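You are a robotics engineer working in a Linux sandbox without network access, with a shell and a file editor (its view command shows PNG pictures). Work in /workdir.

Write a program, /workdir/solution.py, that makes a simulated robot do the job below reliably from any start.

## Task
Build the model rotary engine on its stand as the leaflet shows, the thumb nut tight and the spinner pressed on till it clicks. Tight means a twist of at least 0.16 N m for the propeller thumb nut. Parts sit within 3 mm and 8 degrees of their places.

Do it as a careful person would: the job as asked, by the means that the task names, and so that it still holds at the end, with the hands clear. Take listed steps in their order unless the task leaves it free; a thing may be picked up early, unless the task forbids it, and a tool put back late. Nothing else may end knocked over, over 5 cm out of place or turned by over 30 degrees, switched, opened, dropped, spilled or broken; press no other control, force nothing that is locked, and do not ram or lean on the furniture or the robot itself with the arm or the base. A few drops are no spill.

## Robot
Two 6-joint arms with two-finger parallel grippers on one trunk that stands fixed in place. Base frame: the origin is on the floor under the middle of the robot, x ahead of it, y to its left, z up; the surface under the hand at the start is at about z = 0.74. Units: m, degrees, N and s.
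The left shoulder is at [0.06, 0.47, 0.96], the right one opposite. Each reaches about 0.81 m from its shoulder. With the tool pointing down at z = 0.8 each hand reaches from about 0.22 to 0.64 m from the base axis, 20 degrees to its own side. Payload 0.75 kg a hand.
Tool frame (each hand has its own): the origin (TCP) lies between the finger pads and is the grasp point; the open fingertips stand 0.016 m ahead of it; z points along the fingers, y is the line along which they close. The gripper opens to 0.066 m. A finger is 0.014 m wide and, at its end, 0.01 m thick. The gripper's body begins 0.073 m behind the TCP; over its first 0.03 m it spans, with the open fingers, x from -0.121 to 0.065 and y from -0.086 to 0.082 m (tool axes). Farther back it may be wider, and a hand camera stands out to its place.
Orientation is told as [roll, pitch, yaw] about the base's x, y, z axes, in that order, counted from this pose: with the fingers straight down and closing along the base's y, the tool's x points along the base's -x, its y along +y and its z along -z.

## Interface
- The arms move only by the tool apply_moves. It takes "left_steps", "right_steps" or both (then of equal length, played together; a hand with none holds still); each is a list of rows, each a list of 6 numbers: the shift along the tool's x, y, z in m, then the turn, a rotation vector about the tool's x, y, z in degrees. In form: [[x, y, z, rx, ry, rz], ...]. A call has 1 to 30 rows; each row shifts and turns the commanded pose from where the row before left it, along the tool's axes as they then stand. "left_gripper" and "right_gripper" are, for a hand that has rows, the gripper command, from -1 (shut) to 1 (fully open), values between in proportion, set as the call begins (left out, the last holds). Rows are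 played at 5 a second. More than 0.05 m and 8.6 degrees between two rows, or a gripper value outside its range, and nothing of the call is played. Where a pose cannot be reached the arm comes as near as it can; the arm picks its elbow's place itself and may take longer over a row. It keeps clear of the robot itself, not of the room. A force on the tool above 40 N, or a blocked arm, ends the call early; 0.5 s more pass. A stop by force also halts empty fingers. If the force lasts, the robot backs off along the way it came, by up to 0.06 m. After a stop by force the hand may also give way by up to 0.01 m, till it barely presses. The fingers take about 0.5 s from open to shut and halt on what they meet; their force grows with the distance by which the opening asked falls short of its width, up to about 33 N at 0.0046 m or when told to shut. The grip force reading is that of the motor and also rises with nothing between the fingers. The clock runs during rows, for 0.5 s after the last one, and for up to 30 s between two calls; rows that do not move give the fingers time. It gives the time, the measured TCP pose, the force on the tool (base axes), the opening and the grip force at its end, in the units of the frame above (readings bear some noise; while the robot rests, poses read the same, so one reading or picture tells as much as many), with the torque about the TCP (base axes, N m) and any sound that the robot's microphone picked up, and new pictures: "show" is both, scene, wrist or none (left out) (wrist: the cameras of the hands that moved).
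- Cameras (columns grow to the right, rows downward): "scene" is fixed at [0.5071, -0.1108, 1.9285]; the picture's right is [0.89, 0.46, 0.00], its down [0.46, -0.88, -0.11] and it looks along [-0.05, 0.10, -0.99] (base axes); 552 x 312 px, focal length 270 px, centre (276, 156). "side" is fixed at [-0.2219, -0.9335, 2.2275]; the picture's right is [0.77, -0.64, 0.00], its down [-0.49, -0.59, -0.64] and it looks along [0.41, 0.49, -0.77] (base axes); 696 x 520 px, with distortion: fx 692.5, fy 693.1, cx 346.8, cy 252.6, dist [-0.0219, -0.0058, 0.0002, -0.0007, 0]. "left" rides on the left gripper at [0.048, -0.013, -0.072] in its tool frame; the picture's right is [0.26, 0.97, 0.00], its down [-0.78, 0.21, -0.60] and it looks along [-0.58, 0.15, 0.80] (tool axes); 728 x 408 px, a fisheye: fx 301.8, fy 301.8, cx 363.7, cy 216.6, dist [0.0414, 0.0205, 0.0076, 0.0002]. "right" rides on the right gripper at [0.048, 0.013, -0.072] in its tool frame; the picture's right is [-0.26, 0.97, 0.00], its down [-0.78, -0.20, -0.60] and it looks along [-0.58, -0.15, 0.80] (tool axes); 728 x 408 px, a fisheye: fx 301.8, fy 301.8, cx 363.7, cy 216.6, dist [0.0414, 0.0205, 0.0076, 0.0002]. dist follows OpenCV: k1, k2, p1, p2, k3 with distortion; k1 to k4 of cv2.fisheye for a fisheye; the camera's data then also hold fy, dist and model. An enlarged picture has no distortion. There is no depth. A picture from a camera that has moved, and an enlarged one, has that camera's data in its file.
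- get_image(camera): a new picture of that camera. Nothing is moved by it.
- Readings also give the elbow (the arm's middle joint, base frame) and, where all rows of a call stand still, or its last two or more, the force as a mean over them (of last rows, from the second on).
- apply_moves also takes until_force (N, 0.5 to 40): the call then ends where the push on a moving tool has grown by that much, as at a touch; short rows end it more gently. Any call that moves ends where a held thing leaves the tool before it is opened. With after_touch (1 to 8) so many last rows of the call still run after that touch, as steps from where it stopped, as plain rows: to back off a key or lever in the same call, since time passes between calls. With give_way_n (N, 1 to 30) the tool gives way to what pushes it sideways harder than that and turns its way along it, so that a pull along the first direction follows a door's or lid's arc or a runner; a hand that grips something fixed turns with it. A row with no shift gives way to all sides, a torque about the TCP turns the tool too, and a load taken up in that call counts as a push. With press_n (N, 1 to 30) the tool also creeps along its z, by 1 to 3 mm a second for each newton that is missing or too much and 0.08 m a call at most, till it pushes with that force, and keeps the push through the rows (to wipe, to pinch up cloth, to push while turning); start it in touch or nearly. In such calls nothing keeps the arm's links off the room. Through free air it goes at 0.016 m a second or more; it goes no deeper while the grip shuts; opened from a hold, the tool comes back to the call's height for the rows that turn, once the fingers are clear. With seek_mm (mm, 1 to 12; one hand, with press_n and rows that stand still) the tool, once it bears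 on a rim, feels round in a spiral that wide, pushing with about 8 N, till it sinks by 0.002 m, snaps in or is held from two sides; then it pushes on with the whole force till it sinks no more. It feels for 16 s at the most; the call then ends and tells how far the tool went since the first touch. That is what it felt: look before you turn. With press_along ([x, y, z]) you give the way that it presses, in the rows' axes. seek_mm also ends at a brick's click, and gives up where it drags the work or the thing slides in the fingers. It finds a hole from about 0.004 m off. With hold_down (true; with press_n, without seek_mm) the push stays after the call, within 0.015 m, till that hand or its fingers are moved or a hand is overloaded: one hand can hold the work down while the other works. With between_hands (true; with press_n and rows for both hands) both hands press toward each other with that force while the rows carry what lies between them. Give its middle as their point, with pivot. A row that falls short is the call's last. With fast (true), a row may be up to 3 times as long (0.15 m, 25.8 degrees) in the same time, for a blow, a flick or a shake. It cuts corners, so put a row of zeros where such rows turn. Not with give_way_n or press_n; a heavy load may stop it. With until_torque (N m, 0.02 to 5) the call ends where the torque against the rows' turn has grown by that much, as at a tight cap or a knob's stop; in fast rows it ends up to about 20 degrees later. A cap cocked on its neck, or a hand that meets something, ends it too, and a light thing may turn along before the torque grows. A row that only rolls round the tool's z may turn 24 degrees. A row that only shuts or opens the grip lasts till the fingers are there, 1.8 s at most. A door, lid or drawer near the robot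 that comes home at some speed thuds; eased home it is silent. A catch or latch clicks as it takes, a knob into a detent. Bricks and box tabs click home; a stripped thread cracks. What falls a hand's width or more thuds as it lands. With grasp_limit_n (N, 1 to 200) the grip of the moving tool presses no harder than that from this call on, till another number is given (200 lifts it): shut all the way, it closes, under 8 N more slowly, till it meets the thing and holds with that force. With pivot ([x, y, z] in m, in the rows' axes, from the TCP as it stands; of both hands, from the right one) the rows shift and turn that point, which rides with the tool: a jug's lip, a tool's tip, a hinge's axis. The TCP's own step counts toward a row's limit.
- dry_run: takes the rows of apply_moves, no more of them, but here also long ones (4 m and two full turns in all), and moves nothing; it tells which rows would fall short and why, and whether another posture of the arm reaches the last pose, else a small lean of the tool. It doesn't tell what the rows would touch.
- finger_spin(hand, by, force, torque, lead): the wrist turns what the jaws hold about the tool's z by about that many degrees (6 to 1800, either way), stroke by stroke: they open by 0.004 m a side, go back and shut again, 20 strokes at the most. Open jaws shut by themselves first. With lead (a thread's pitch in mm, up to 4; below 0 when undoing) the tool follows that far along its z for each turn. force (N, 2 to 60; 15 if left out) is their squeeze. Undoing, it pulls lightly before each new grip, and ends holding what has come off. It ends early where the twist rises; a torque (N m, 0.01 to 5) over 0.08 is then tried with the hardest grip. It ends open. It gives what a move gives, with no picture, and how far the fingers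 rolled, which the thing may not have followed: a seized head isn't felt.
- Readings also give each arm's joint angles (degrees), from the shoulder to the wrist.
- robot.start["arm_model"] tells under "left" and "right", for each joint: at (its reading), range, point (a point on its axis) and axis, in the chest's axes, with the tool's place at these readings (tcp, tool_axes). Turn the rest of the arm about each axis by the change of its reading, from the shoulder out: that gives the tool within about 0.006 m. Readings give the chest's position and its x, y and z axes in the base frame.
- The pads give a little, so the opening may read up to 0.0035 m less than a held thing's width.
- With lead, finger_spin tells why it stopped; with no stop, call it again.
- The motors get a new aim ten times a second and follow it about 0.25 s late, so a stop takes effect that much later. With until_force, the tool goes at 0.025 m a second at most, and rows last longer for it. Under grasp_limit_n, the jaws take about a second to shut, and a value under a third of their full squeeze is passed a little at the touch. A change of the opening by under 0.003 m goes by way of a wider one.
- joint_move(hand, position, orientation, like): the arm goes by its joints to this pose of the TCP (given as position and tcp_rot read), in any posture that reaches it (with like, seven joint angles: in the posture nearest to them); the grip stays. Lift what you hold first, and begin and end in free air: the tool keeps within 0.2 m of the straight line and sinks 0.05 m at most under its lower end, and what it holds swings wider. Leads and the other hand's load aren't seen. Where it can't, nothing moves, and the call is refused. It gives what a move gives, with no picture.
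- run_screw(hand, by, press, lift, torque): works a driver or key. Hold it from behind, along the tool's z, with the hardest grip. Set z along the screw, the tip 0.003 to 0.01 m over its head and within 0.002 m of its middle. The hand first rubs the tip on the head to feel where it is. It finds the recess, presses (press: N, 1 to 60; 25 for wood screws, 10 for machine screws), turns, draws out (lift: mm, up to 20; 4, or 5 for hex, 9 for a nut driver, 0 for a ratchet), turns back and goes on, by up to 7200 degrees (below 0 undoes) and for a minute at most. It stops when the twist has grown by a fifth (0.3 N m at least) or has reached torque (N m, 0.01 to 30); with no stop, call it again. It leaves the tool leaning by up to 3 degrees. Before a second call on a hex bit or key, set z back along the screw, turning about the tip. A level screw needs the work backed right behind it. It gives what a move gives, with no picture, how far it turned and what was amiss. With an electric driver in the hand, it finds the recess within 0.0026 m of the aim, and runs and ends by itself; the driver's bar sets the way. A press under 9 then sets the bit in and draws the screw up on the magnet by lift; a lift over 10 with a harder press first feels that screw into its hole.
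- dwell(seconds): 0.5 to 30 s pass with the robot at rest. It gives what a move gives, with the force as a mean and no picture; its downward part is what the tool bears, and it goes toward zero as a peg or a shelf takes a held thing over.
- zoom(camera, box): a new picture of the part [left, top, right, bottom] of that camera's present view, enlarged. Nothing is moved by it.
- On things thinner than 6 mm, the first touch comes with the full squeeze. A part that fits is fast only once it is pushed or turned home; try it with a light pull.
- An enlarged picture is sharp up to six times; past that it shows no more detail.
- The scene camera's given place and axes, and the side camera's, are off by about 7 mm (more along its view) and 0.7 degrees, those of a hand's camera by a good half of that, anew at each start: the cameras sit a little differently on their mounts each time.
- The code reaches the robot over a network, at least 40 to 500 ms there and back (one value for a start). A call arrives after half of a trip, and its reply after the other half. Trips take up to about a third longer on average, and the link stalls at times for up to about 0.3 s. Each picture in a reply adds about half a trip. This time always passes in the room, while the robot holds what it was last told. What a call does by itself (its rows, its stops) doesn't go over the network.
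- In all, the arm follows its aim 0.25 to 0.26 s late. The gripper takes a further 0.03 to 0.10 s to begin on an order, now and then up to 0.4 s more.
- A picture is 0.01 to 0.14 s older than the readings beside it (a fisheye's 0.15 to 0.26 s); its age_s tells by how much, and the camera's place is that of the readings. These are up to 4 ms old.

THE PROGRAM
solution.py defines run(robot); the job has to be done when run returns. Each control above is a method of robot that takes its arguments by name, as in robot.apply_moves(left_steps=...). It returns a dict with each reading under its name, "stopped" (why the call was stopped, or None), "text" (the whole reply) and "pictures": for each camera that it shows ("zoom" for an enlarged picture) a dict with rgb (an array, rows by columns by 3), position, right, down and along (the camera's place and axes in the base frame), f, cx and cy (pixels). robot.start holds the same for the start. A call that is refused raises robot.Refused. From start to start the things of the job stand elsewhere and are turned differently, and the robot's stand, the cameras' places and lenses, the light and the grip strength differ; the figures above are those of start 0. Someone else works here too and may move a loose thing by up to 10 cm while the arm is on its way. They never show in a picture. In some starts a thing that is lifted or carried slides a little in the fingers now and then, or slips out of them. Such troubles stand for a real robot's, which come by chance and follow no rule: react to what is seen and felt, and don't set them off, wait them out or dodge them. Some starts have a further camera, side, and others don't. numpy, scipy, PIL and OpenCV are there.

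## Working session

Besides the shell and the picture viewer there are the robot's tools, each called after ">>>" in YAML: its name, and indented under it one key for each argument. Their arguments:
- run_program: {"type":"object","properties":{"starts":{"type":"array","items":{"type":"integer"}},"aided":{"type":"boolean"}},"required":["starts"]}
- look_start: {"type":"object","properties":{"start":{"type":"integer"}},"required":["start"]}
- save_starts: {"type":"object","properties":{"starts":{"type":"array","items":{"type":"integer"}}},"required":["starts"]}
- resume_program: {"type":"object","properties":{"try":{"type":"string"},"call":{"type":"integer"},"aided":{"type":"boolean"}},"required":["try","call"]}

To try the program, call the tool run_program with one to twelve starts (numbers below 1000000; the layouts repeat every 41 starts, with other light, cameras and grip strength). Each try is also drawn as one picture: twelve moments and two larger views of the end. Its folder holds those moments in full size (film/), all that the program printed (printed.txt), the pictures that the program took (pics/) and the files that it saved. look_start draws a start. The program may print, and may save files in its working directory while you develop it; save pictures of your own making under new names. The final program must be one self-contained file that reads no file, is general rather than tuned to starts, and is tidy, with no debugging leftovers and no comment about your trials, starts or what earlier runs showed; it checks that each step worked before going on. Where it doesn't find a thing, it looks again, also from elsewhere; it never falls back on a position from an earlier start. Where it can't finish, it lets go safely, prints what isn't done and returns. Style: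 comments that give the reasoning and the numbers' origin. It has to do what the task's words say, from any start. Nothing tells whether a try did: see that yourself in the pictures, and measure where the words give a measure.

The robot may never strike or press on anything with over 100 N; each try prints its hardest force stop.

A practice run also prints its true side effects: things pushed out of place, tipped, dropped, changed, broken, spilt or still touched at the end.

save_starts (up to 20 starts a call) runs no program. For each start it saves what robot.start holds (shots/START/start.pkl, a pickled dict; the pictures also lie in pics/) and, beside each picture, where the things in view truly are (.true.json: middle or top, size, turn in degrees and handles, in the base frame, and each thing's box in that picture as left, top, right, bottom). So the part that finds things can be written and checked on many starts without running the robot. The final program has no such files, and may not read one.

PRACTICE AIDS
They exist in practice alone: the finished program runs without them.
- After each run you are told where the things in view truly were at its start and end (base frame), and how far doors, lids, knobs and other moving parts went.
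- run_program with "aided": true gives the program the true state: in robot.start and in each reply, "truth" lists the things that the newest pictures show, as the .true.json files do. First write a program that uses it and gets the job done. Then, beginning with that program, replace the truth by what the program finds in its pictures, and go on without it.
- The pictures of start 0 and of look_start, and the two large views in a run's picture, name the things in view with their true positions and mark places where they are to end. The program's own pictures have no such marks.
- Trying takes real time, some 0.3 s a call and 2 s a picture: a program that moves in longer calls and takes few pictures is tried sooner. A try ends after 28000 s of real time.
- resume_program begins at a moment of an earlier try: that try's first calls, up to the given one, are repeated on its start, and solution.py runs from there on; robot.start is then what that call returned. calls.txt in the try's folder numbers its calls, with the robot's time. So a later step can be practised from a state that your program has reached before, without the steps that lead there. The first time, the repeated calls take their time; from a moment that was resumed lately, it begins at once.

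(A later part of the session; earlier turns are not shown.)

```bash
cd /workdir; cat src/c_arm.py src/a_geom.py
```

```text
from b_grid import *

# ---------------------------------------------------------------- the arms

HAND_DOWN = np.diag([-1.0, 1.0, -1.0])      # the tool's axes at roll, pitch and yaw 0
JOINTS = [0, 1, 3, 4, 5, 6]                 # the third of the seven readings belongs to no joint
FULL_OPENING = 66 * MM
KINK = np.arctan2(0.06, 0.3)                # the elbow lies this much ahead of the upper arm's own line


class Trouble(Exception):
    """A step did not go as it should."""


class Arm:
    """One arm, with the errors of its readings learnt from what its camera sees.

    Poses are in the mat's frame: z = 0 on the mat, x and y along its grid, the origin near the robot's.
    Joint angles q are always those of the readings.
    """

    # What is learnt, with its spread as the task's words give it: six joint offsets, the place and
    # lean of the arm's foot, the camera's seat on the hand, and the sag of shoulder, elbow and wrist.
    SPREAD = np.r_[[2.5 * DEG] * 6, [15 * MM] * 2, 6 * MM, [1 * DEG] * 3, [4 * MM] * 3, [0.5 * DEG] * 3, [0.3 * DEG] * 3]
    # Each joint's stiffness in N m per radian, from the force readings against the joint's lag.
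    STIFFNESS = np.array([100, 90, 200, 40, 100, 10.0])

    def __init__(self, robot, side, mat):
        self.robot, self.side, self.mat = robot, side, mat
        start = robot.start
        model, chest = start['arm_model'][side], pose(start['chest position'], np.transpose(start['chest axes']))
        self.at = np.radians(model['at'])[JOINTS]
        # Within its range, elbow and wrist are kept from going straight, where they follow badly.
        self.low = np.maximum(np.radians(model['range'])[JOINTS, 0], np.radians([-180, -180, 28, -115, 7, -180]))
        self.high = np.minimum(np.radians(model['range'])[JOINTS, 1], np.radians([180, 180, 165, 115, 112, 180]))
        self.points = apply(chest, np.array(model['point'])[JOINTS])
        self.axes = unit(np.array(model['axis'])[JOINTS]) @ chest[:3, :3].T
        self.home = self.read_pose(start)
        self.lens = start['pictures'][side]
        self.seat = inv(self.home) @ camera_pose(self.lens)
        self.shoulder = apply(inv(mat), self.points[1])
        self.errors = np.zeros(len(self.SPREAD))
        self.sightings, self.calibrated = [], False
        self.q = self.at.copy()
        self.aim = self.at.copy()
        self.slack = np.zeros(6)            # how far the middle of each joint's play lies off the expected
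        self.command = self.home.copy()
        self.opening, self.squeeze = start[side + '_opening'], 0.0
        self.stopped, self.twist, self.clicks = None, 0.0, 0

    # ---- kinematics

    def read_pose(self, reply):
        axes = Rotation.from_euler('xyz', reply[self.side + '_tcp_rot'], degrees=True).as_matrix()
        return pose(reply[self.side + '_position'], axes @ HAND_DOWN)

    def chain(self, q):
        """The tool's pose by the robot's own model, and each joint's axis and a point on it."""
        R, t = np.eye(3), np.zeros(3)
        axes, points = np.empty((6, 3)), np.empty((6, 3))
        for j in range(6):
            axes[j], points[j] = R @ self.axes[j], R @ self.points[j] + t
            R = R @ turn(self.axes[j] * (q[j] - self.at[j]))
            t = points[j] - R @ self.points[j]
        return pose(t, R) @ self.home, axes, points

    def foot(self, errors):
        return inv(self.mat) @ pose(self.points[1] + errors[6:9], turn(errors[9:12])) @ pose(-self.points[1])

    def true_chain(self, q, errors=None):
        """The same, in the mat's frame and with the errors learnt."""
        e = self.errors if errors is None else errors
        lean = np.array([q[1] + KINK, q[1] + q[2], q[1] + q[2] + q[4]])      # of upper arm, forearm and hand
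        load = np.cumsum((np.sin(lean) * [1.0, 0.7, 0.2])[::-1])[::-1]
        T, axes, points = self.chain(q + e[:6] + np.array([0, e[18] * load[0], e[19] * load[1], 0, e[20] * load[2], 0]))
        foot = self.foot(e)
        return foot @ T, axes @ foot[:3, :3].T, apply(foot, points)

    def camera_seat(self, errors=None):
        e = self.errors if errors is None else errors
        return nudged(self.seat, e[12:18])

    def camera(self, q=None):
        return self.true_chain(self.q if q is None else q)[0] @ self.camera_seat()

    def tool(self, q=None):
        return self.true_chain(self.q if q is None else q)[0]

    @staticmethod
    def jacobian(T, axes, points):
        return np.c_[np.cross(axes, T[:3, 3] - points), axes].T

    def _solve(self, chain, T, q):
        for _ in range(25):
            here, axes, points = chain(q)
            miss = gap(here, T)
            if np.abs(miss).max() < 2e-6:
                return q
            J = self.jacobian(here, axes, points)
            step = np.linalg.solve(J.T @ J + 1e-7 * np.eye(6), J.T @ miss)
            q = q + step * min(1, 0.4 / np.abs(step).max())
        return None

    def rough(self, poses):
        """Joint angles for many tool poses at once, elbow up and wrist unflipped, from the arm's triangle.

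        A pose beyond reach gives a straight elbow, which the limits rule out.
        """
        poses = inv(self.foot(self.errors)) @ poses
        upper, fore, hand = self.points[2] - self.points[1], self.points[4] - self.points[2], self.home[:3, 3] - self.points[4]
        y, z = poses[..., :3, 1], poses[..., :3, 2]
        to_wrist = poses[..., :3, 3] - norm(hand) * z - self.points[1]
        reach, a, b = norm(to_wrist), norm(upper), norm(fore)
        elbow = np.arccos(np.clip((reach ** 2 - a ** 2 - b ** 2) / (2 * a * b), -1, 1))
        lean = np.arccos(to_wrist[..., 2] / reach) - np.arctan2(b * np.sin(elbow), a + b * np.cos(elbow))
        azimuth = np.arctan2(to_wrist[..., 1], to_wrist[..., 0])
        forearm = radial(azimuth) * np.sin(lean + elbow)[..., None] + Z * np.cos(lean + elbow)[..., None]
        level, hinge = radial(azimuth + np.pi / 2), unit(np.cross(forearm, z))

        def angle(u, v, axis):
            return np.arctan2(np.sum(np.cross(u, v) * axis, -1), np.sum(u * v, -1))

        return np.stack([azimuth * self.axes[0, 2], lean - KINK, elbow + KINK,
                         angle(level, hinge, forearm) * np.sign(self.axes[3] @ fore), angle(forearm, z, hinge),
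                         angle(hinge, y, z) * np.sign(self.axes[5] @ hand)], -1) - self.errors[:6]

    def solve(self, T, spare=3 * DEG):
        """The joint angles for a tool pose; None where there are none."""
        q = self.rough(T)
        q = self._solve(self.true_chain, T, q) if self.within_limits(q, spare - 4 * DEG) else None
        return q if q is not None and self.within_limits(q, spare) else None

    def within_limits(self, q, spare=3 * DEG):
        return np.all((q > self.low + spare) & (q < self.high - spare), -1)

    def toward(self, T, q):
        """Joint angles near q for a pose on the way: its place counts, its orientation may give."""
        first, W = q, np.diag([1, 1, 1, 0.01, 0.01, 0.01])
        for _ in range(5):
            here, axes, points = self.true_chain(q)
            J = self.jacobian(here, axes, points)
            step = np.linalg.solve(J.T @ W @ J + 1e-4 * np.eye(6), J.T @ W @ gap(here, T) + 1e-4 * (first - q))
            q = np.clip(q + step * min(1, 0.4 / max(np.abs(step).max(), 1e-9)), self.low, self.high)
        return q

    def strain(self, poses):
        """How awkward each pose is: 0 for an easy one, infinite out of reach."""
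        q = self.rough(poses)
        _, _, elbow, roll, pitch, spin = np.moveaxis(q, -1, 0) / DEG
        over = np.maximum([(55 - elbow) / 15, (elbow - 135) / 15, (28 - pitch) / 12, (pitch - 95) / 10, (abs(spin) - 140) / 25], 0)
        return np.where(self.within_limits(q, 5 * DEG), (over ** 2).sum(0) + 0.5 * (roll / 90) ** 2, np.inf)

    # ---- learning the errors

    def sight(self, view):
        """Notes where the mat's grid shows the camera to be, up to whole squares. Says whether it did."""
        C = fit_grid(view, view.pose, 0.03 if self.calibrated else 0.2)
        if C is None or self.calibrated and norm(gap(view.pose, C)[:3]) > 6 * MM:
            return False
        H = grid_terms(view, C, 0.5)[0] / 0.3 ** 2 + np.diag(np.r_[[1.0] * 3, [0.01] * 3])
        floor = np.diag(np.r_[[0.2 * MM] * 3, [0.04 * DEG] * 3] ** 2)       # what the model leaves unexplained
        self.sightings = self.sightings[:8] + self.sightings[8:][-24:] + [(view.q, C, np.linalg.inv(H) + floor)]
        if self.calibrated:
            self.refit()
            view.pose = self.camera(view.q)
        return True

    def calibrate(self, phase=None):
        """Settles on which square each sighting lies, and returns where the grid lies against the robot's axes.

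        The lines' directions and spacing alone fix the errors to a few millimetres, which tells the squares.
        """
        self.refit(False)
        misses = np.array([gap(self.camera(q), C)[:2] for q, C, _ in self.sightings])
        own = np.angle(np.exp(2j * np.pi * misses / GRID).sum(0)) / (2 * np.pi) * GRID
        own = own if phase is None else phase + wrap(own - phase, GRID)
        self.sightings = [(q, shifted(C, np.r_[own + wrap(miss - own, GRID) - miss, 0]), covariance)
                          for (q, C, covariance), miss in zip(self.sightings, misses)]
        self.refit()
        self.refit()
        self.calibrated = True
        return own

    def shift_frame(self, by):
        """Takes all sightings to lie some whole squares farther along the grid."""
        self.sightings = [(q, shifted(C, by), covariance) for q, C, covariance in self.sightings]
        self.errors[6:9] += by
        self.refit()

    def refit(self, squares_known=True):
        for _ in range(2 if squares_known else 4):
            H, g = np.diag(self.SPREAD ** -2), self.errors / self.SPREAD ** 2
            for q, C, covariance in self.sightings:
                miss, J = self._sighting_terms(q, C)
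                W = np.linalg.inv(covariance + (0 if squares_known else np.diag([1.0, 1.0, 0, 0, 0, 0])))
                if self.calibrated:
                    W = W / (1 + miss @ W @ miss / 50)
                H, g = H + J.T @ W @ J, g + J.T @ W @ miss
            self.errors = self.errors - np.linalg.solve(H, g)

    def _sighting_terms(self, q, C):
        T, axes, points = self.true_chain(q)
        here = T @ self.camera_seat()
        joints = self.jacobian(here, axes, points)
        lean = np.array([q[1] + KINK, q[1] + q[2], q[1] + q[2] + q[4]])
        load = np.cumsum((np.sin(lean) * [1.0, 0.7, 0.2])[::-1])[::-1]
        foot = self.jacobian(here, np.eye(3), points[1])
        J = np.c_[joints, np.eye(6)[:, :3], foot, np.kron(np.eye(2), T[:3, :3]), joints[:, [1, 2, 4]] * load]
        return gap(C, here), J

    # ---- moving

    def _heard(self, reply):
        """Joint angles and pose are each rounded; together they tell the angles more finely."""
        rough = q = np.radians(reply[self.side + '_joint angles'])[JOINTS]
        read, W = self.read_pose(reply), np.diag(np.r_[[0.06 * MM] * 3, [0.04 * DEG] * 3] ** -2)
        for _ in range(2):
            T, axes, points = self.chain(q)
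            J, firm = self.jacobian(T, axes, points), (0.04 * DEG) ** -2
            q = q + np.linalg.solve(J.T @ W @ J + firm * np.eye(6), J.T @ W @ gap(T, read) + firm * (rough - q))
        self.q = q
        self.opening, self.squeeze = reply[self.side + '_opening'], reply[self.side + '_gripper_force']
        self.stopped, self.twist = reply['stopped'], reply[self.side + '_torque'][2]
        self.clicks += 'click' in reply['text'].lower()
        if self.stopped:        # a stop leaves the commanded pose at the measured one
            self.aim, self.command = q.copy(), read

    def jump(self, q):
        """Goes by the joints to these angles. As the pose is told outright, the commanded pose is then known."""
        T = self.chain(q)[0]
        angles = Rotation.from_matrix(T[:3, :3] @ HAND_DOWN).as_euler('xyz', degrees=True)
        self.aim, self.command = q.copy(), T
        self._heard(self.robot.joint_move(hand=self.side, position=T[:3, 3].tolist(), orientation=angles.tolist(),
                                          like=np.insert(q / DEG, 2, 0).tolist()))

    def play_of(self, q):
        """The middle and the half width of the band of aim less angle in which friction holds each joint still.

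        The arm's weight bears on the shoulder's band in proportion to the reach.
        """
        reach = 0.3 * (np.sin(q[1] + KINK) + np.sin(q[1] + q[2])) + 0.1 * np.sin(q[1] + q[2] + q[4])
        middle = np.array([0, -0.45 - 1.85 * reach, -0.3, 0, 0, 0]) * DEG
        return middle + self.slack, np.array([0.15, 0.75 + 0.75 * reach, 0.33, 0.1, 0.2, 0.15]) * DEG

    def send(self, poses, opening=None, still=0, **options):
        """Sends the commanded pose through a list of poses. Rows are rounded as the robot rounds them."""
        rows = []
        for T in poses:
            step = inv(self.command) @ T
            shift, roll = np.round(step[:3, 3], 4), np.round(turn_of(step) / DEG, 2)
            rows.append([*shift.tolist(), *roll.tolist()])
            self.command = self.command @ pose(shift, turn(roll * DEG))
        rows += [[0.0] * 6] * max(still, not rows)
        if opening is not None:
            options[self.side + '_gripper'] = float(np.clip(2 * opening / FULL_OPENING - 1, -1, 1))
        for first in range(0, len(rows), 30):
            self._heard(self.robot.apply_moves(**{self.side + '_steps': rows[first:first + 30]}, **options))
            if self.stopped:
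                break

    def play(self, aims, **options):
        """Sends the arm through a list of joint aims, in rows within the allowed size."""
        poses = [self.command]
        for aim in aims:
            count = 1
            while True:
                more = [self.chain(self.aim + (aim - self.aim) * (i + 1) / count)[0] for i in range(count)]
                steps = np.array([gap(a, b) for a, b in zip(poses[-1:] + more, more)])
                size = max(norm(steps[:, :3]).max() / 0.049, norm(steps[:, 3:]).max() / (8.5 * DEG))
                if size <= 1:
                    break
                count = int(np.ceil(count * size))
            poses += more
            self.aim = aim.copy()
        self.send(poses[1:], **options)

    def _note_play(self, way):
        """A joint that has just turned one way rests at that edge of its band; any other lies inside it."""
        middle, half = self.play_of(self.q)
        lag = self.aim - self.q - middle
        self.slack = np.clip(self.slack + np.where(way != 0, lag - way * half, lag - np.clip(lag, -half, half)),
                             -0.8 * DEG, 0.8 * DEG)

    def straining(self, force):
        """How far the joints' aims must lead for the tool to push with a force."""
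        return self.jacobian(*self.true_chain(self.q))[:3].T @ force / self.STIFFNESS

    def give(self, force):
        """How far a free tool moves when told to push with a force."""
        return self.jacobian(*self.true_chain(self.q))[:3] @ self.straining(force)

    def follow(self, path, learn=False, push=np.zeros(3), **options):
        """Moves through joint angles, each joint led by its play in the direction that it turns."""
        aims, last, start = [], self.q, self.q
        lead = self.aim - self.q
        for q in path:
            middle, half = self.play_of(q)
            way = np.clip((q - last) / (0.06 * DEG), -1, 1)
            lead = middle + way * half + (1 - np.abs(way)) * np.clip(lead - middle, -half, half)
            aims.append(q + lead + self.straining(push))
            last = q
        self.play(aims, **options)
        if learn and not self.stopped:
            self._note_play(np.where((np.abs(way) == 1) & ((self.q - start) * way > 0.1 * DEG), way, 0))

    def creep(self, by, weights=(1, 1, 0.3), learn=True, **options):
        """Shifts the tool a little without a turn of the commanded pose, which would land about 1 mm astray.

        The shift to command is the one whose effect, through the joints' play, comes nearest.
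        """
        to_aims = np.linalg.inv(self.jacobian(*self.chain(self.aim)))[:, :3]
        J, (middle, half), start = self.jacobian(*self.true_chain(self.q))[:3], self.play_of(self.q), self.q
        lattice = np.stack(np.meshgrid(*[np.arange(-7, 8)] * 3), -1).reshape(-1, 3)
        best = np.array(by, float)
        for pitch in (1.2 * MM, 0.3 * MM, 0.1 * MM):
            shifts = best + lattice * pitch
            lag = self.aim + shifts @ to_aims.T - start - middle
            effect = (lag - np.clip(lag, -half, half)) @ J.T
            best = shifts[np.argmin(norm((effect - by) * weights) ** 2 + 0.001 * norm(shifts - by) ** 2)]
        self.aim = self._solve(self.chain, shifted(self.command, best), self.aim)
        self.send([shifted(self.command, best)], **options)
        if learn and not self.stopped:
            self._note_play(np.where(np.abs(self.q - start) > 0.08 * DEG, np.sign(self.q - start), 0))

    def settle(self, T, within=1 * MM, height=1.5 * MM, lean=1 * DEG, tries=8):
        """Brings the tool to a pose nearby, by its readings. Says whether it got there."""
        for _ in range(tries):
            miss = gap(self.tool(), T)
            if norm(miss[:2]) < within and abs(miss[2]) < height and norm(miss[3:]) < lean:
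                return True
            if norm(miss[3:]) > lean or miss[2] > height or norm(miss[:3]) > 6 * MM:
                q = self.solve(T, 0)
                if q is None:
                    return False
                self.follow([q], learn=True, still=1)
            else:
                self.creep(np.r_[miss[:2], min(miss[2], 0)], still=1)
            if self.stopped:
                return False
        return False

    def sink(self, T, step=8 * MM, within=0.7 * MM, way=Z):
        """Lowers the tool onto a pose, from a direction, in short steps steered by the readings. Returns the height left.

        Each step asks only for itself, so that what holds the tool up is pressed with a few newtons at most.
        """
        stalls = 0
        while stalls < 2:
            miss = gap(self.tool(), T)[:3]
            if miss[2] > -within:
                break
            down, height = min(max(-0.8 * miss[2], 1 * MM), step), self.tool()[2, 3]
            aside = miss + way / way[2] * max(-miss[2] - down, 0)
            self.creep(np.r_[aside[:2], -down - 2 * MM * stalls], learn=not stalls)
            stalls = stalls + 1 if height - self.tool()[2, 3] < 0.25 * down or self.stopped else 0
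            log('   sink', gap(T, self.tool()) / U, self.stopped or '', level=2)  #dev
        return self.tool()[2, 3] - T[2, 3]

    def line(self, T, step=0.04, start=None):
        """Joint angles along the straight way to a tool pose; None if that pose is out of reach."""
        start = self.q if start is None else start
        goal, here = self.solve(T, 0), self.tool(start)
        if goal is None:
            return None
        count = int(max(1, np.ceil(norm(T[:3, 3] - here[:3, 3]) / step), np.ceil(np.abs(goal - start).max() / (8 * DEG))))
        path = []
        for i in range(1, count):
            q = start + (goal - start) * i / count
            path.append(self.toward(pose(here[:3, 3] + (T[:3, 3] - here[:3, 3]) * i / count, self.tool(q)[:3, :3]), q))
        return path + [goal]

    # ---- looking

    def rest(self):
        """Waits till the arm has all but stopped, and reads where."""
        for _ in range(6):
            before = self.tool()
            self.send([])
            if norm(gap(before, self.tool())[:3]) < 0.5 * MM:
                return

    def zoom(self, box):
        """An enlarged picture, taken at rest, since a picture is older than the readings."""
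        self.rest()
        view = View(self.robot.zoom(camera=self.side, box=[int(round(b)) for b in box])['pictures']['zoom'])
        view.q, view.side, view.opening = self.q.copy(), self.side, self.opening
        self.place(view)
        return view

    def zoom_on(self, points, margin=6):
        """An enlarged picture of some points in the mat's frame."""
        pixels = to_pixels(self.lens, apply(inv(self.camera()), points))
        size = np.array(self.lens['rgb'].shape[1::-1])
        low = np.clip(pixels.min(0) - margin, 0, size - 40)
        return self.zoom([*low, *np.clip(pixels.max(0) + margin, low + 40, size)])

    def place(self, view):
        """Works out anew where a picture of this arm's was taken, with all that has been learnt since."""
        view.pose, view.tool = self.camera(view.q), self.tool(view.q)

    def looking(self, target, distance, swing=0.0, lean=0.0, aside=0.0):
        """The most upright tool pose in reach that shows a point in the open space just ahead of the fingers.

        The line of sight leans away from the shoulder by lean at least, and sideways by aside; swing turns
        the hand about it.
        """
        eye = self.seat[:3, 3]
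        ray = unit([0, 0, 0.085] - eye)
        upright = turn(unit(np.cross(HAND_DOWN @ ray, -Z)) * np.arccos(ray[2])) @ HAND_DOWN
        outward = turn(Z * np.arctan2(*(target - self.shoulder)[1::-1]))
        for angle in np.arange(lean, 75 * DEG, 5 * DEG):
            R = outward @ turn(-Y * angle) @ turn(X * aside) @ turn(Z * swing) @ upright
            T = pose(target - R @ (eye + ray * distance), R)
            if self.strain(T) < 2.5:
                return T
        return None
import collections
import copy
import functools
import itertools

import cv2
import numpy as np
from scipy.spatial import ConvexHull, cKDTree
from scipy.spatial.transform import Rotation

MM = 0.001
DEG = np.pi / 180
X, Y, Z = np.eye(3)
HOOKS = {}  #dev
def log(*a, **k): HOOKS.get('log', print)(*a, **k)  #dev
def show(*a, **k): HOOKS.get('show', lambda *a, **k: 0)(*a, **k)  #dev
U = np.r_[[MM] * 3, [DEG] * 3]  #dev


# ---------------------------------------------------------------- poses and cameras

def pose(position=(0, 0, 0), axes=None):
    """A 4 x 4 matrix from a position and a 3 x 3 matrix whose columns are the axes."""
    T = np.eye(4)
    T[:3, 3] = position
    if axes is not None:
        T[:3, :3] = axes
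    return T


def turn(vector):
    """The 3 x 3 matrix of a rotation vector."""
    return cv2.Rodrigues(np.asarray(vector, float).reshape(3))[0]


def turn_of(R):
    """The rotation vector of a pose or a 3 x 3 matrix."""
    return Rotation.from_matrix(R[:3, :3]).as_rotvec()


def spun(vector):
    """The pose that only turns."""
    return pose(axes=turn(vector))


def inv(T):
    return pose(-T[:3, :3].T @ T[:3, 3], T[:3, :3].T)


def apply(T, points):
    return np.asarray(points) @ T[:3, :3].T + T[:3, 3]


def shifted(T, by):
    """The pose moved along the outer frame's axes."""
    return pose(T[:3, 3] + by, T[:3, :3])


def gap(A, B):
    """What takes pose A to pose B: the shift and the rotation vector, in the outer frame."""
    return np.r_[B[:3, 3] - A[:3, 3], turn_of(B[:3, :3] @ A[:3, :3].T)]


def nudged(T, by):
    """The pose moved by a gap."""
    return pose(T[:3, 3] + by[:3], turn(by[3:]) @ T[:3, :3])


def norm(v):
    return np.linalg.norm(v, axis=-1)


def unit(v):
    v = np.asarray(v, float)
    return v / np.maximum(norm(v), 1e-12)[..., None]


def wrap(angle, period=2 * np.pi):
    return (angle + period / 2) % period - period / 2


def heading(T):
    """The direction of a pose's x axis, seen from above."""
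    return np.arctan2(T[1, 0], T[0, 0])


def radial(angle):
    return np.stack([np.cos(angle), np.sin(angle), np.zeros_like(angle)], -1)


def camera_pose(picture):
    """The pose that a picture's data give; its axes are the picture's right, down and along."""
    u, _, vt = np.linalg.svd(np.column_stack([picture[k] for k in ('right', 'down', 'along')]))
    return pose(picture['position'], u @ vt)


def to_pixels(picture, points):
    """Where points in a camera's frame lie in its whole picture, with the lens's distortion."""
    p = np.asarray(points, float).reshape(-1, 3)
    r = np.maximum(np.hypot(p[:, 0], p[:, 1]), 1e-9)
    if picture.get('model') == 'fisheye':
        t = np.arctan2(r, p[:, 2])
        k = picture['dist']
        scale = t * (1 + k[0] * t ** 2 + k[1] * t ** 4 + k[2] * t ** 6 + k[3] * t ** 8) / r
    else:
        scale = 1 / np.maximum(p[:, 2], 1e-3)
        if picture.get('model') == 'radial':
            s = np.minimum(r * scale, 1.5) ** 2
            scale = scale * (1 + picture['dist'][0] * s + picture['dist'][1] * s ** 2)
    return p[:, :2] * scale[:, None] * picture['f'] + [picture['cx'], picture['cy']]
```

```bash
cd /workdir; cat src/e_parts.py src/h_bench.py src/f_survey.py
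```

```text
from d_shape import *

# ---------------------------------------------------------------- the kit and the hand
# Sizes are in millimetres, measured on enlarged pictures against the mat's grid.
# A disc's frame lies in the middle of its underside, with x toward one of its holes.

BORE, HOLE, HOLE_CIRCLE = 4.35, 2.32, 14
SHAFT_TOP, THREAD_START, ROD_TOP = 153, 121, 93.5
NINTHS = np.arange(9) * 40 * DEG


def disc(radius, height, holes=False, bevel=0.0, foot=0.5):
    shape = Shape()
    shape.round([0, 0, 0], [0, 0, height - bevel], radius, rims=(foot, 0.5 if bevel else 1), flank=0.7)
    if bevel:
        shape.circle([0, 0, height], radius - bevel, weight=0.7)
    bores(shape, height, holes)
    return shape


def bores(shape, height, holes):
    shape.circle([0, 0, height], BORE, weight=1.5, count=24)
    for angle in NINTHS[::3] if holes else ():
        shape.circle(HOLE_CIRCLE * radial(angle) + Z * height, HOLE, weight=1.5)


def stand_shape():
    shape = Shape()
    shape.round([0, 0, 0], [0, 0, 14], 65, rims=(0.5, 1))
    shape.round([0, 0, 14], [0, 0, 26], 24, rims=(0.3, 0.7))
    for low, high in ((26, ROD_TOP), (ROD_TOP, THREAD_START), (THREAD_START, SHAFT_TOP - 2)):
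        shape.round([0, 0, low], [0, 0, high], 4, rims=(0, 0), flank=1.5)
    shape.round([0, 0, SHAFT_TOP - 2], [0, 0, SHAFT_TOP], 4, 3, rims=(0.5, 1.5), flank=0)
    for foot in HOLE_CIRCLE * radial(NINTHS[::3]):
        shape.round(foot + Z * 26, foot + Z * (ROD_TOP - 2.5), 2, rims=(0, 0), flank=1.5)
        shape.round(foot + Z * (ROD_TOP - 2.5), foot + Z * ROD_TOP, 2, 1, rims=(0, 0.5), flank=0)
    return shape


def ring_shape():
    shape = Shape()
    shape.round([0, 0, 0], [0, 0, 11.4], 25.9, rims=(0.8, 0.5), solid=False)
    shape.circle([0, 0, 12], 25.3, weight=0.5)
    shape.round([0, 0, 0], [0, 0, 12], 16.4, rims=(0.7, 1), flank=0, solid=False)
    for angle in np.arange(0, 360, 30) * DEG:
        piece = np.r_[25.9 * radial(angle + np.arange(3) * 15 * DEG), 17.1 * radial(angle + np.array([0, 30]) * DEG)]
        shape.solid(np.r_[piece, piece + Z * 12])
    return shape


def intake_shape():
    shape = disc(23, 16, holes=True)
    for out in radial(NINTHS):
        shape.round(23 * out + Z * 3.5, 66 * out + Z * 3.5, 2.3, rims=(0, 0), flank=0.3)
        shape.round(66 * out + Z * 3.5, 72.5 * out + Z * 7, 2.3, rims=(0, 0), flank=0)
        shape.round(73 * out + Z * 7, 74 * out + Z * 13.5, 2.35, rims=(0, 0.6), flank=0)
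    return shape


def crankcase_shape():
    """Nine faces, each with a T-slot that is open at the top."""
    shape, half = Shape(), 33 * np.tan(20 * DEG)
    slot = [(33, 4.38), (29, 4.38), (29, 7.2), (24.6, 7.2)]
    for angle in NINTHS:
        R = turn(Z * angle).T
        rim = [(33, half)] + slot + [(x, -y) for x, y in slot[::-1]] + [(33, -half)]
        shape.lines(np.c_[rim, np.full(len(rim), 20)] @ R, spacing=1.0)
        shape.lines(np.array([[33, -half, 0], [33, half, 0]]) @ R, weight=0.3)
        shape.lines(np.array([[33, -4.38, 20], [33, -4.38, 4], [33, 4.38, 4], [33, 4.38, 20]]) @ R, weight=0.5, spacing=1.5)
    corners = 33 / np.cos(20 * DEG) * radial(NINTHS + 20 * DEG)
    shape.solid(np.r_[corners, corners + Z * 20])
    bores(shape, 20, True)
    return shape


def cylinder_shape(barrel=1.0, fins=True):
    """Its frame lies on its axis at the flange's back, with x toward the head and z along the rocker post.

    barrel is the weight of the round edges, which say nothing about how it is rolled.
    """
    shape = Shape()
    shape.block([0, -6.8, -7.9], [3.5, 6.8, 7.9], 1.2)
    shape.block([3.9, -3.8, -7.8], [8.2, 3.8, 7.8], 0.7)
    shape.block([49.8, -1.5, 6], [53.4, 1.5, 17.7], 1.5)
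    shape.round([8.2, 0, 0], [10.4, 0, 0], 9.8, rims=(barrel, barrel), flank=barrel)
    shape.round([10.4, 0, 0], [49.7, 0, 0], 7.8, rims=(0, 0), flank=0.7 * barrel)
    if fins:
        for x in 18 + 2.39 * np.arange(13):
            shape.round([x, 0, 0], [x + 0.85, 0, 0], 10.3, rims=(0.2, 0.2), flank=0.5)
    else:
        shape.round([18, 0, 0], [47.6, 0, 0], 10.2, rims=(0.5 * barrel, 0.3 * barrel), flank=1.5 * barrel)
    shape.round([49.7, 0, 0], [52.7, 0, 0], 9.4, 8.4, rims=(0.4 * barrel, 0.7 * barrel), flank=barrel)
    shape.round([53, 0, 0], [60.5, 0, 0], 1.4, rims=(0, 0), flank=barrel)
    return shape


def cover_shape():
    shape = disc(32.5, 10, holes=True, foot=0.3)
    for out in radial(NINTHS):
        shape.circle(28 * out + Z * 11.2, 1.9, weight=0.25)
    return shape


def push_rod_shape():
    shape = disc(21, 14, holes=True)
    for out in radial(NINTHS):
        shape.round(21 * out + Z * 2, 79.5 * out + Z * 2, 1.1, rims=(0, 0), flank=0.25)
    return shape


def propeller_shape():
    """The blades lie along x and are twisted: their leading edge is the higher one."""
    shape = disc(17, 14, bevel=0.5)
    sections = [(17, 9.3, 9.0, 3), (28, 8, 8, 4.5), (50, 12.5, 11.7, 5), (78, 15.7, 14.3, 4.5), (104, 14.8, 13.6, 3.5),
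                (122, 9.3, 8.5, 2), (130, 3.3, 2.2, 0.5)]
    for R in (np.eye(3), turn(Z * np.pi)):
        leading = np.array([[x, front, 7 + rise] for x, front, _, rise in sections]) @ R
        trailing = np.array([[x, -back, 7 - rise] for x, _, back, rise in sections]) @ R
        shape.lines(np.r_[leading, trailing[::-1]], weight=0.3, spacing=3)
        for i in range(len(sections) - 1):
            corners = np.r_[leading[i:i + 2], trailing[i:i + 2]]
            shape.solid(np.r_[corners - Z * 1.5, corners + Z * 0.1])
    return shape


def nut_shape():
    """A knurled wheel on a narrow collar."""
    shape = Shape()
    shape.round([0, 0, 0], [0, 0, 4.5], 8, rims=(0.2, 0), flank=0.2)
    shape.round([0, 0, 4.5], [0, 0, 13.5], 14.9, rims=(0.7, 1), flank=0.7)
    bores(shape, 13.5, False)
    return shape


def spinner_shape():
    shape = Shape()
    shape.round([0, 0, 0], [0, 0, 7.5], 11.05)
    angles = np.radians([0, 15, 30, 45, 60, 80])
    for (r0, z0), (r1, z1) in zip(*[np.c_[11.05 * np.cos(a), 7.5 + 15 * np.sin(a)] for a in (angles[:-1], angles[1:])]):
        shape.round([0, 0, z0], [0, 0, z1], r0, r1, rims=(0, 0), flank=0.7)
    return shape


def peg_shape(radius, height):
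    shape = Shape()
    shape.round([0, 0, 0], [0, 0, height], radius, rims=(0.5, 0), flank=1)
    shape.round([0, 0, height], [0, 0, height + 0.5], radius, radius - 0.8, rims=(0, 1), flank=0, solid=False)
    if radius > 5:      # a pedestal carries a pin
        shape.round([0, 0, height], [0, 0, height + 7], 3.4, rims=(0, 0), flank=0.5)
    return shape


class Kind:
    """A kind of thing. It looks the same after a turn by 1/fold of a circle; fold 0 means round.

    radius and height are its hub's, seat the height of its underside in the finished model.
    """

    def __init__(self, name, shape, colour, radius, height, fold=0, seat=None, sketch=None):
        self.name, self.shape, self.sketch, self.colour, self.fold = name, shape, sketch or shape, colour, fold
        self.radius, self.height, self.seat = radius * MM, height * MM, seat and seat * MM
        self.middle = 28 * MM * X if fold == 1 else self.height / 2 * Z
        # The error of a distance judged by apparent size, as a share; of the stand, close views show only the shaft.
        self.blur = 0.15 / {'stand': 4, 'cylinder': 20}.get(name, radius)
        self.cloud = self.sketch.cloud(2.5 * MM if radius < 50 else 3.5 * MM)


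STAND = Kind('stand', stand_shape(), 'dark', 65, 14, 3)
RING = Kind('mounting ring', ring_shape(), 'red', 26, 12, 0, 26)
INTAKE = Kind('intake pipe ring', intake_shape(), 'copper', 23, 16, 3, 38)
CRANKCASE = Kind('crankcase', crankcase_shape(), 'steel', 33, 20, 3, 54)
CYLINDER = Kind('cylinder', cylinder_shape(), 'dark', 10.5, 10.5, 1, sketch=cylinder_shape(fins=False))
CYLINDER_ENDS = cylinder_shape(0, fins=False)
COVER = Kind('crankcase cover', cover_shape(), 'steel', 32.5, 10, 3, 74)
PUSH_RODS = Kind('push rod ring', push_rod_shape(), 'steel', 21, 14, 3, 84)
BOSS = Kind('propeller boss', disc(18.9, 10, bevel=0.5, foot=0.8), 'dark', 19, 10, 0, 98)
PROPELLER = Kind('propeller', propeller_shape(), 'wood', 17, 14, 2, 108)
WASHER = Kind('washer', disc(18, 4, bevel=0.5, foot=0.3), 'steel', 18, 4, 0, 122)
NUT = Kind('thumb nut', nut_shape(), 'brass', 15, 13.5, 0, 127)
SPINNER = Kind('spinner', spinner_shape(), 'steel', 11, 7.5, 0, 140.5)
PEG = Kind('peg', peg_shape(3.5, 8), 'pine', 3.5, 8)
PEDESTAL = Kind('pedestal', peg_shape(9, 9), 'pine', 9, 9)

TIP = np.array([3.3, 0, 16.3]) * MM       # the middle of the fingertips' edge in the tool's frame
TIP_WIDTH = 10.4 * MM
EYE = np.array([48, 0, -72]) * MM         # where a hand's camera rides, but for 13 mm to one side


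def finger_shape():
    """The finger on the +y side, when shut: a wedge that widens and thickens toward its root."""
    shape = Shape()
    inner = [[5.2, 0, 0], [17.8, 3.5, -35.6], [29, 7, -78]]
    outer = [[4.7, 2.4, 0], [13, 17, -35.6], [29, 27, -78]]
    for i in (0, 1):
        side = np.array(inner[i:i + 2] + outer[i:i + 2])
        shape.solid(np.r_[side, side * [-1, 1, 1]] + TIP / MM)
    return shape


def body_shape(side):
    """The rest of the hand: the rail, the motor housing, the fisheye camera and the dummy camera opposite it."""
    shape, y = Shape(), -13 if side == 'left' else 13
    shape.solid([[x * w, s * 78, z] for x in (-1, 1) for s in (-1, 1) for w, z in ((24, -72), (35, -102))])
    for low, high in (([-30, -50, -76], [30, 50, -60]), ([-38, -42, -230], [38, 42, -100]),
                      ([38, y - 14, -103], [65, y + 14, -74]), ([-122, -23, -145], [-61, 23, -94]),
                      ([-70, -23, -135], [-35, 23, -86])):
        shape.block(low, high, 0)
    return shape


FINGER = finger_shape()
BODIES = {side: body_shape(side) for side in ('left', 'right')}


def fingers_shape(opening):
    return Shape().add(FINGER, pose(Y * opening / 2)).add(FINGER, pose(-Y * opening / 2, np.diag([1, -1, 1])))
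from g_find import *

# ---------------------------------------------------------------- what lies on the bench

# The most telling kinds come first, so that what they explain is not taken for something else.
KIT = {STAND: 1, RING: 1, INTAKE: 1, PROPELLER: 1, PUSH_RODS: 1, CRANKCASE: 1, COVER: 1, BOSS: 1, CYLINDER: 9,
       NUT: 1, WASHER: 1, SPINNER: 1, PEDESTAL: 3, PEG: 12}


class Bench:
    """The mat, the leaflet behind it, and the things found."""

    def __init__(self, middle, arms=()):
        self.middle, self.arms = middle, arms
        self.things = []
        self.setbacks = 0       # how often the present step has gone wrong
        self.leaflet = (-np.inf, np.inf)        # its ends along y

    @property
    def whim(self):
        """After a setback the costs of the grasps are shuffled by this much, so that another one gets its turn."""
        return 1.0 * self.setbacks

    def on_mat(self, point, margin=0.0):
        return np.all(np.abs(point - self.middle)[..., :2] < MAT_SIZE / 2 - margin, -1)

    def measure(self, views):
        """Finds the mat's edges and the leaflet's ends."""
        def profile(points, test):      # how much of each row of points passes, where any view shows it
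            passed, shown = np.zeros((2, len(points)))
            for view in views:
                flat = points.reshape(-1, 3)
                valid = shows(view, flat) & (unit(view.pose[:3, 3] - flat)[:, 2] > 0.6)
                passed += (valid & test(view, colours_at(view, flat))).reshape(len(points), -1).sum(1)
                shown += valid.reshape(len(points), -1).sum(1)
            return passed / np.maximum(shown, 1)

        steps = np.arange(-30, 31) * MM
        for axis in (0, 1):
            out, along = np.eye(3)[axis], np.linspace(-0.45, 0.45, 60)[:, None] * MAT_SIZE[1 - axis] * np.eye(3)[1 - axis]
            green = [profile(self.middle + (steps[:, None, None] + sign * MAT_SIZE[axis] / 2) * out + along,
                             lambda view, rgb: is_mat(rgb)) - 0.4 for sign in (-1, 1)]
            self.middle = self.middle + out * steps[np.argmax(np.cumsum(green[1] - green[0]))]
        y = self.middle[1] + np.arange(-0.5, 0.5, 0.01)
        strip = y[:, None, None] * Y + (self.middle[0] + MAT_SIZE[0] / 2 + np.arange(40, 76, 3)[:, None] * MM) * X
        paper = np.convolve(profile(strip, lambda view, rgb: likeness(view, rgb, 'paper') > 0.3), np.ones(3) / 3, 'same')
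        total = np.r_[0, np.cumsum(paper - 0.25)]
        first, last = np.unravel_index(np.argmax(np.triu(total - total[:, None])), (len(total),) * 2)
        if last - first > 15:
            self.leaflet = (y[first] - 0.015, y[last - 1] + 0.015)

    def floor(self, points, margin=-3 * MM):
        return np.where(self.on_mat(points, margin), 0.0, TABLE)

    def headroom(self, points):
        """How far points are from mat, table and leaflet, which begins 15 mm behind the mat and leans by 28 degrees."""
        x, y, z = np.moveaxis(points, -1, 0)
        before = self.middle[0] + MAT_SIZE[0] / 2 + 12 * MM + 0.48 * z - x
        return np.minimum(z - self.floor(points), np.max([before, self.leaflet[0] - y, y - self.leaflet[1], z - 0.28], 0))

    def all(self, kind):
        return [thing for thing in self.things if thing.kind is kind]

    def loose(self, kind=None):
        return [thing for thing in self.things
                if not thing.placed and thing.kind not in (PEG, PEDESTAL) and kind in (None, thing.kind)]

    def lying_on(self, thing):
        """A loose thing that reaches over this one, if any does."""
        own = thing.cloud()
        below = cKDTree(own[:, :2])
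        for other in self.loose():
            points = other.cloud()
            points = points[below.query(points[:, :2], distance_upper_bound=2 * MM)[0] < 2 * MM]
            if other is not thing and len(points) > 12:
                under = own[cKDTree(points[:, :2]).query(own[:, :2], distance_upper_bound=3 * MM)[0] < 3 * MM]
                if points[:, 2].mean() > under[:, 2].mean():
                    return other
        return None

    def nearest_to(self, thing, within=30 * MM):
        """The loose thing that comes nearest to this one, if any is near enough to hinder a hand."""
        own = cKDTree(thing.cloud())
        gaps = {other: own.query(other.cloud())[0].min() for other in self.loose() if other is not thing}
        return min((other for other in gaps if gaps[other] < within), key=gaps.get, default=None)

    def plans(self, views):
        """Parts lie on the mat or just beside it; what lies farther off belongs to other work."""
        edge = MAT_SIZE / 2 + 0.09
        return [Plan(view, self.middle[:2] - edge, self.middle[:2] + edge) for view in views]

    def explained(self, point, kind):
        """Whether a thing already found lies at this place."""
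        for thing in self.things:
            local = apply(inv(thing.pose), point)
            if thing.kind is CYLINDER:
                if norm(local[:2] - [np.clip(local[0], 0, 55 * MM), 0]) < 13 * MM or norm(point - thing.middle) < 15 * MM:
                    return True
            elif thing.kind not in (PEG, PEDESTAL) or kind in (PEG, PEDESTAL):
                if norm((point - thing.middle)[:2]) < thing.kind.radius + min(kind.radius, 10 * MM) / 2:
                    return True
        return False

    def search(self, views, kinds=KIT):
        """Adds what the views show of the kinds that are not complete yet. Returns the things added."""
        plans, added = self.plans(views), []
        for kind in kinds:
            wanted = KIT[kind] - len(self.all(kind))
            if wanted <= 0:
                continue
            fits, tried = [], []
            for score, eye, ray, angle in sorted((p for plan in plans for p in plan.peaks(kind, 0.25)), key=lambda p: -p[0]):
                point = eye + ray
                if not self.on_mat(point, -0.055) or self.explained(point, kind) or any(norm(point - p) < max(kind.radius, 16 * MM) for p in tried):
                    continue
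                tried.append(point)
                chosen = best_views(views, point, 30 * MM if kind is CYLINDER else kind.radius)
                floors = [0] + [TABLE] * (not self.on_mat(point, 10 * MM)) + [9 * MM] * (kind in (PROPELLER, WASHER, NUT))
                if chosen:
                    thing = identify(kind, chosen, eye, ray, angle, floors)
                    fits.append((thing.share * (1 if kind is CYLINDER else thing.colour_match(chosen)), thing))
                if sum(merit > 0.55 for merit, _ in fits) >= wanted or len(tried) >= wanted + 4:
                    break
            for merit, thing in sorted(fits, key=lambda fit: -fit[0]):
                if merit > 0.3 and len(self.all(kind)) < KIT[kind] and not self.explained(thing.middle, kind):
                    thing.merit = merit
                    self.things.append(thing)
                    added.append(thing)
        return added
from e_parts import *

# ---------------------------------------------------------------- the first look round

TABLE = -9 * MM                         # the table's top against the mat's
MAT_SIZE = np.array([0.36, 0.86])
MAT_HEIGHT = 0.749                      # "about 0.74" and the mat's thickness; the grid then tells it exactly


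def hand_down(position, yaw=0.0, pitch=0.0):
    return pose(position, turn(Z * yaw) @ turn(-Y * pitch) @ HAND_DOWN)


def find_mat(pictures):
    """The middle of the mat, roughly, from the room's cameras: where a box of its size holds most green."""
    pitch = 0.01
    x, y = np.arange(-0.1, 1.1, pitch), np.arange(-1.0, 1.0, pitch)
    points = np.stack(np.broadcast_arrays(x[:, None], y, MAT_HEIGHT), -1)
    votes = np.zeros(points.shape[:2], np.float32)
    for picture in pictures:
        pixels = to_pixels(picture, apply(inv(camera_pose(picture)), points)).reshape(*votes.shape, 2)
        green = is_mat(cv2.blur(picture['rgb'], (3, 3))).astype(np.float32)
        votes += cv2.remap(green - 0.3, pixels.astype(np.float32), None, cv2.INTER_LINEAR)
    score = cv2.blur(votes, tuple(int(n) | 1 for n in MAT_SIZE[::-1] / pitch))
    i, j = np.unravel_index(np.argmax(score), score.shape)
    return np.array([x[i], y[j], 0]) if score[i, j] > 0.2 else None


def wide_view(arm):
    """The open space ahead of the fingers, about 50 degrees across."""
    return arm.zoom([205, 0, 485, 280] if arm.side == 'right' else [243, 0, 523, 280])
```

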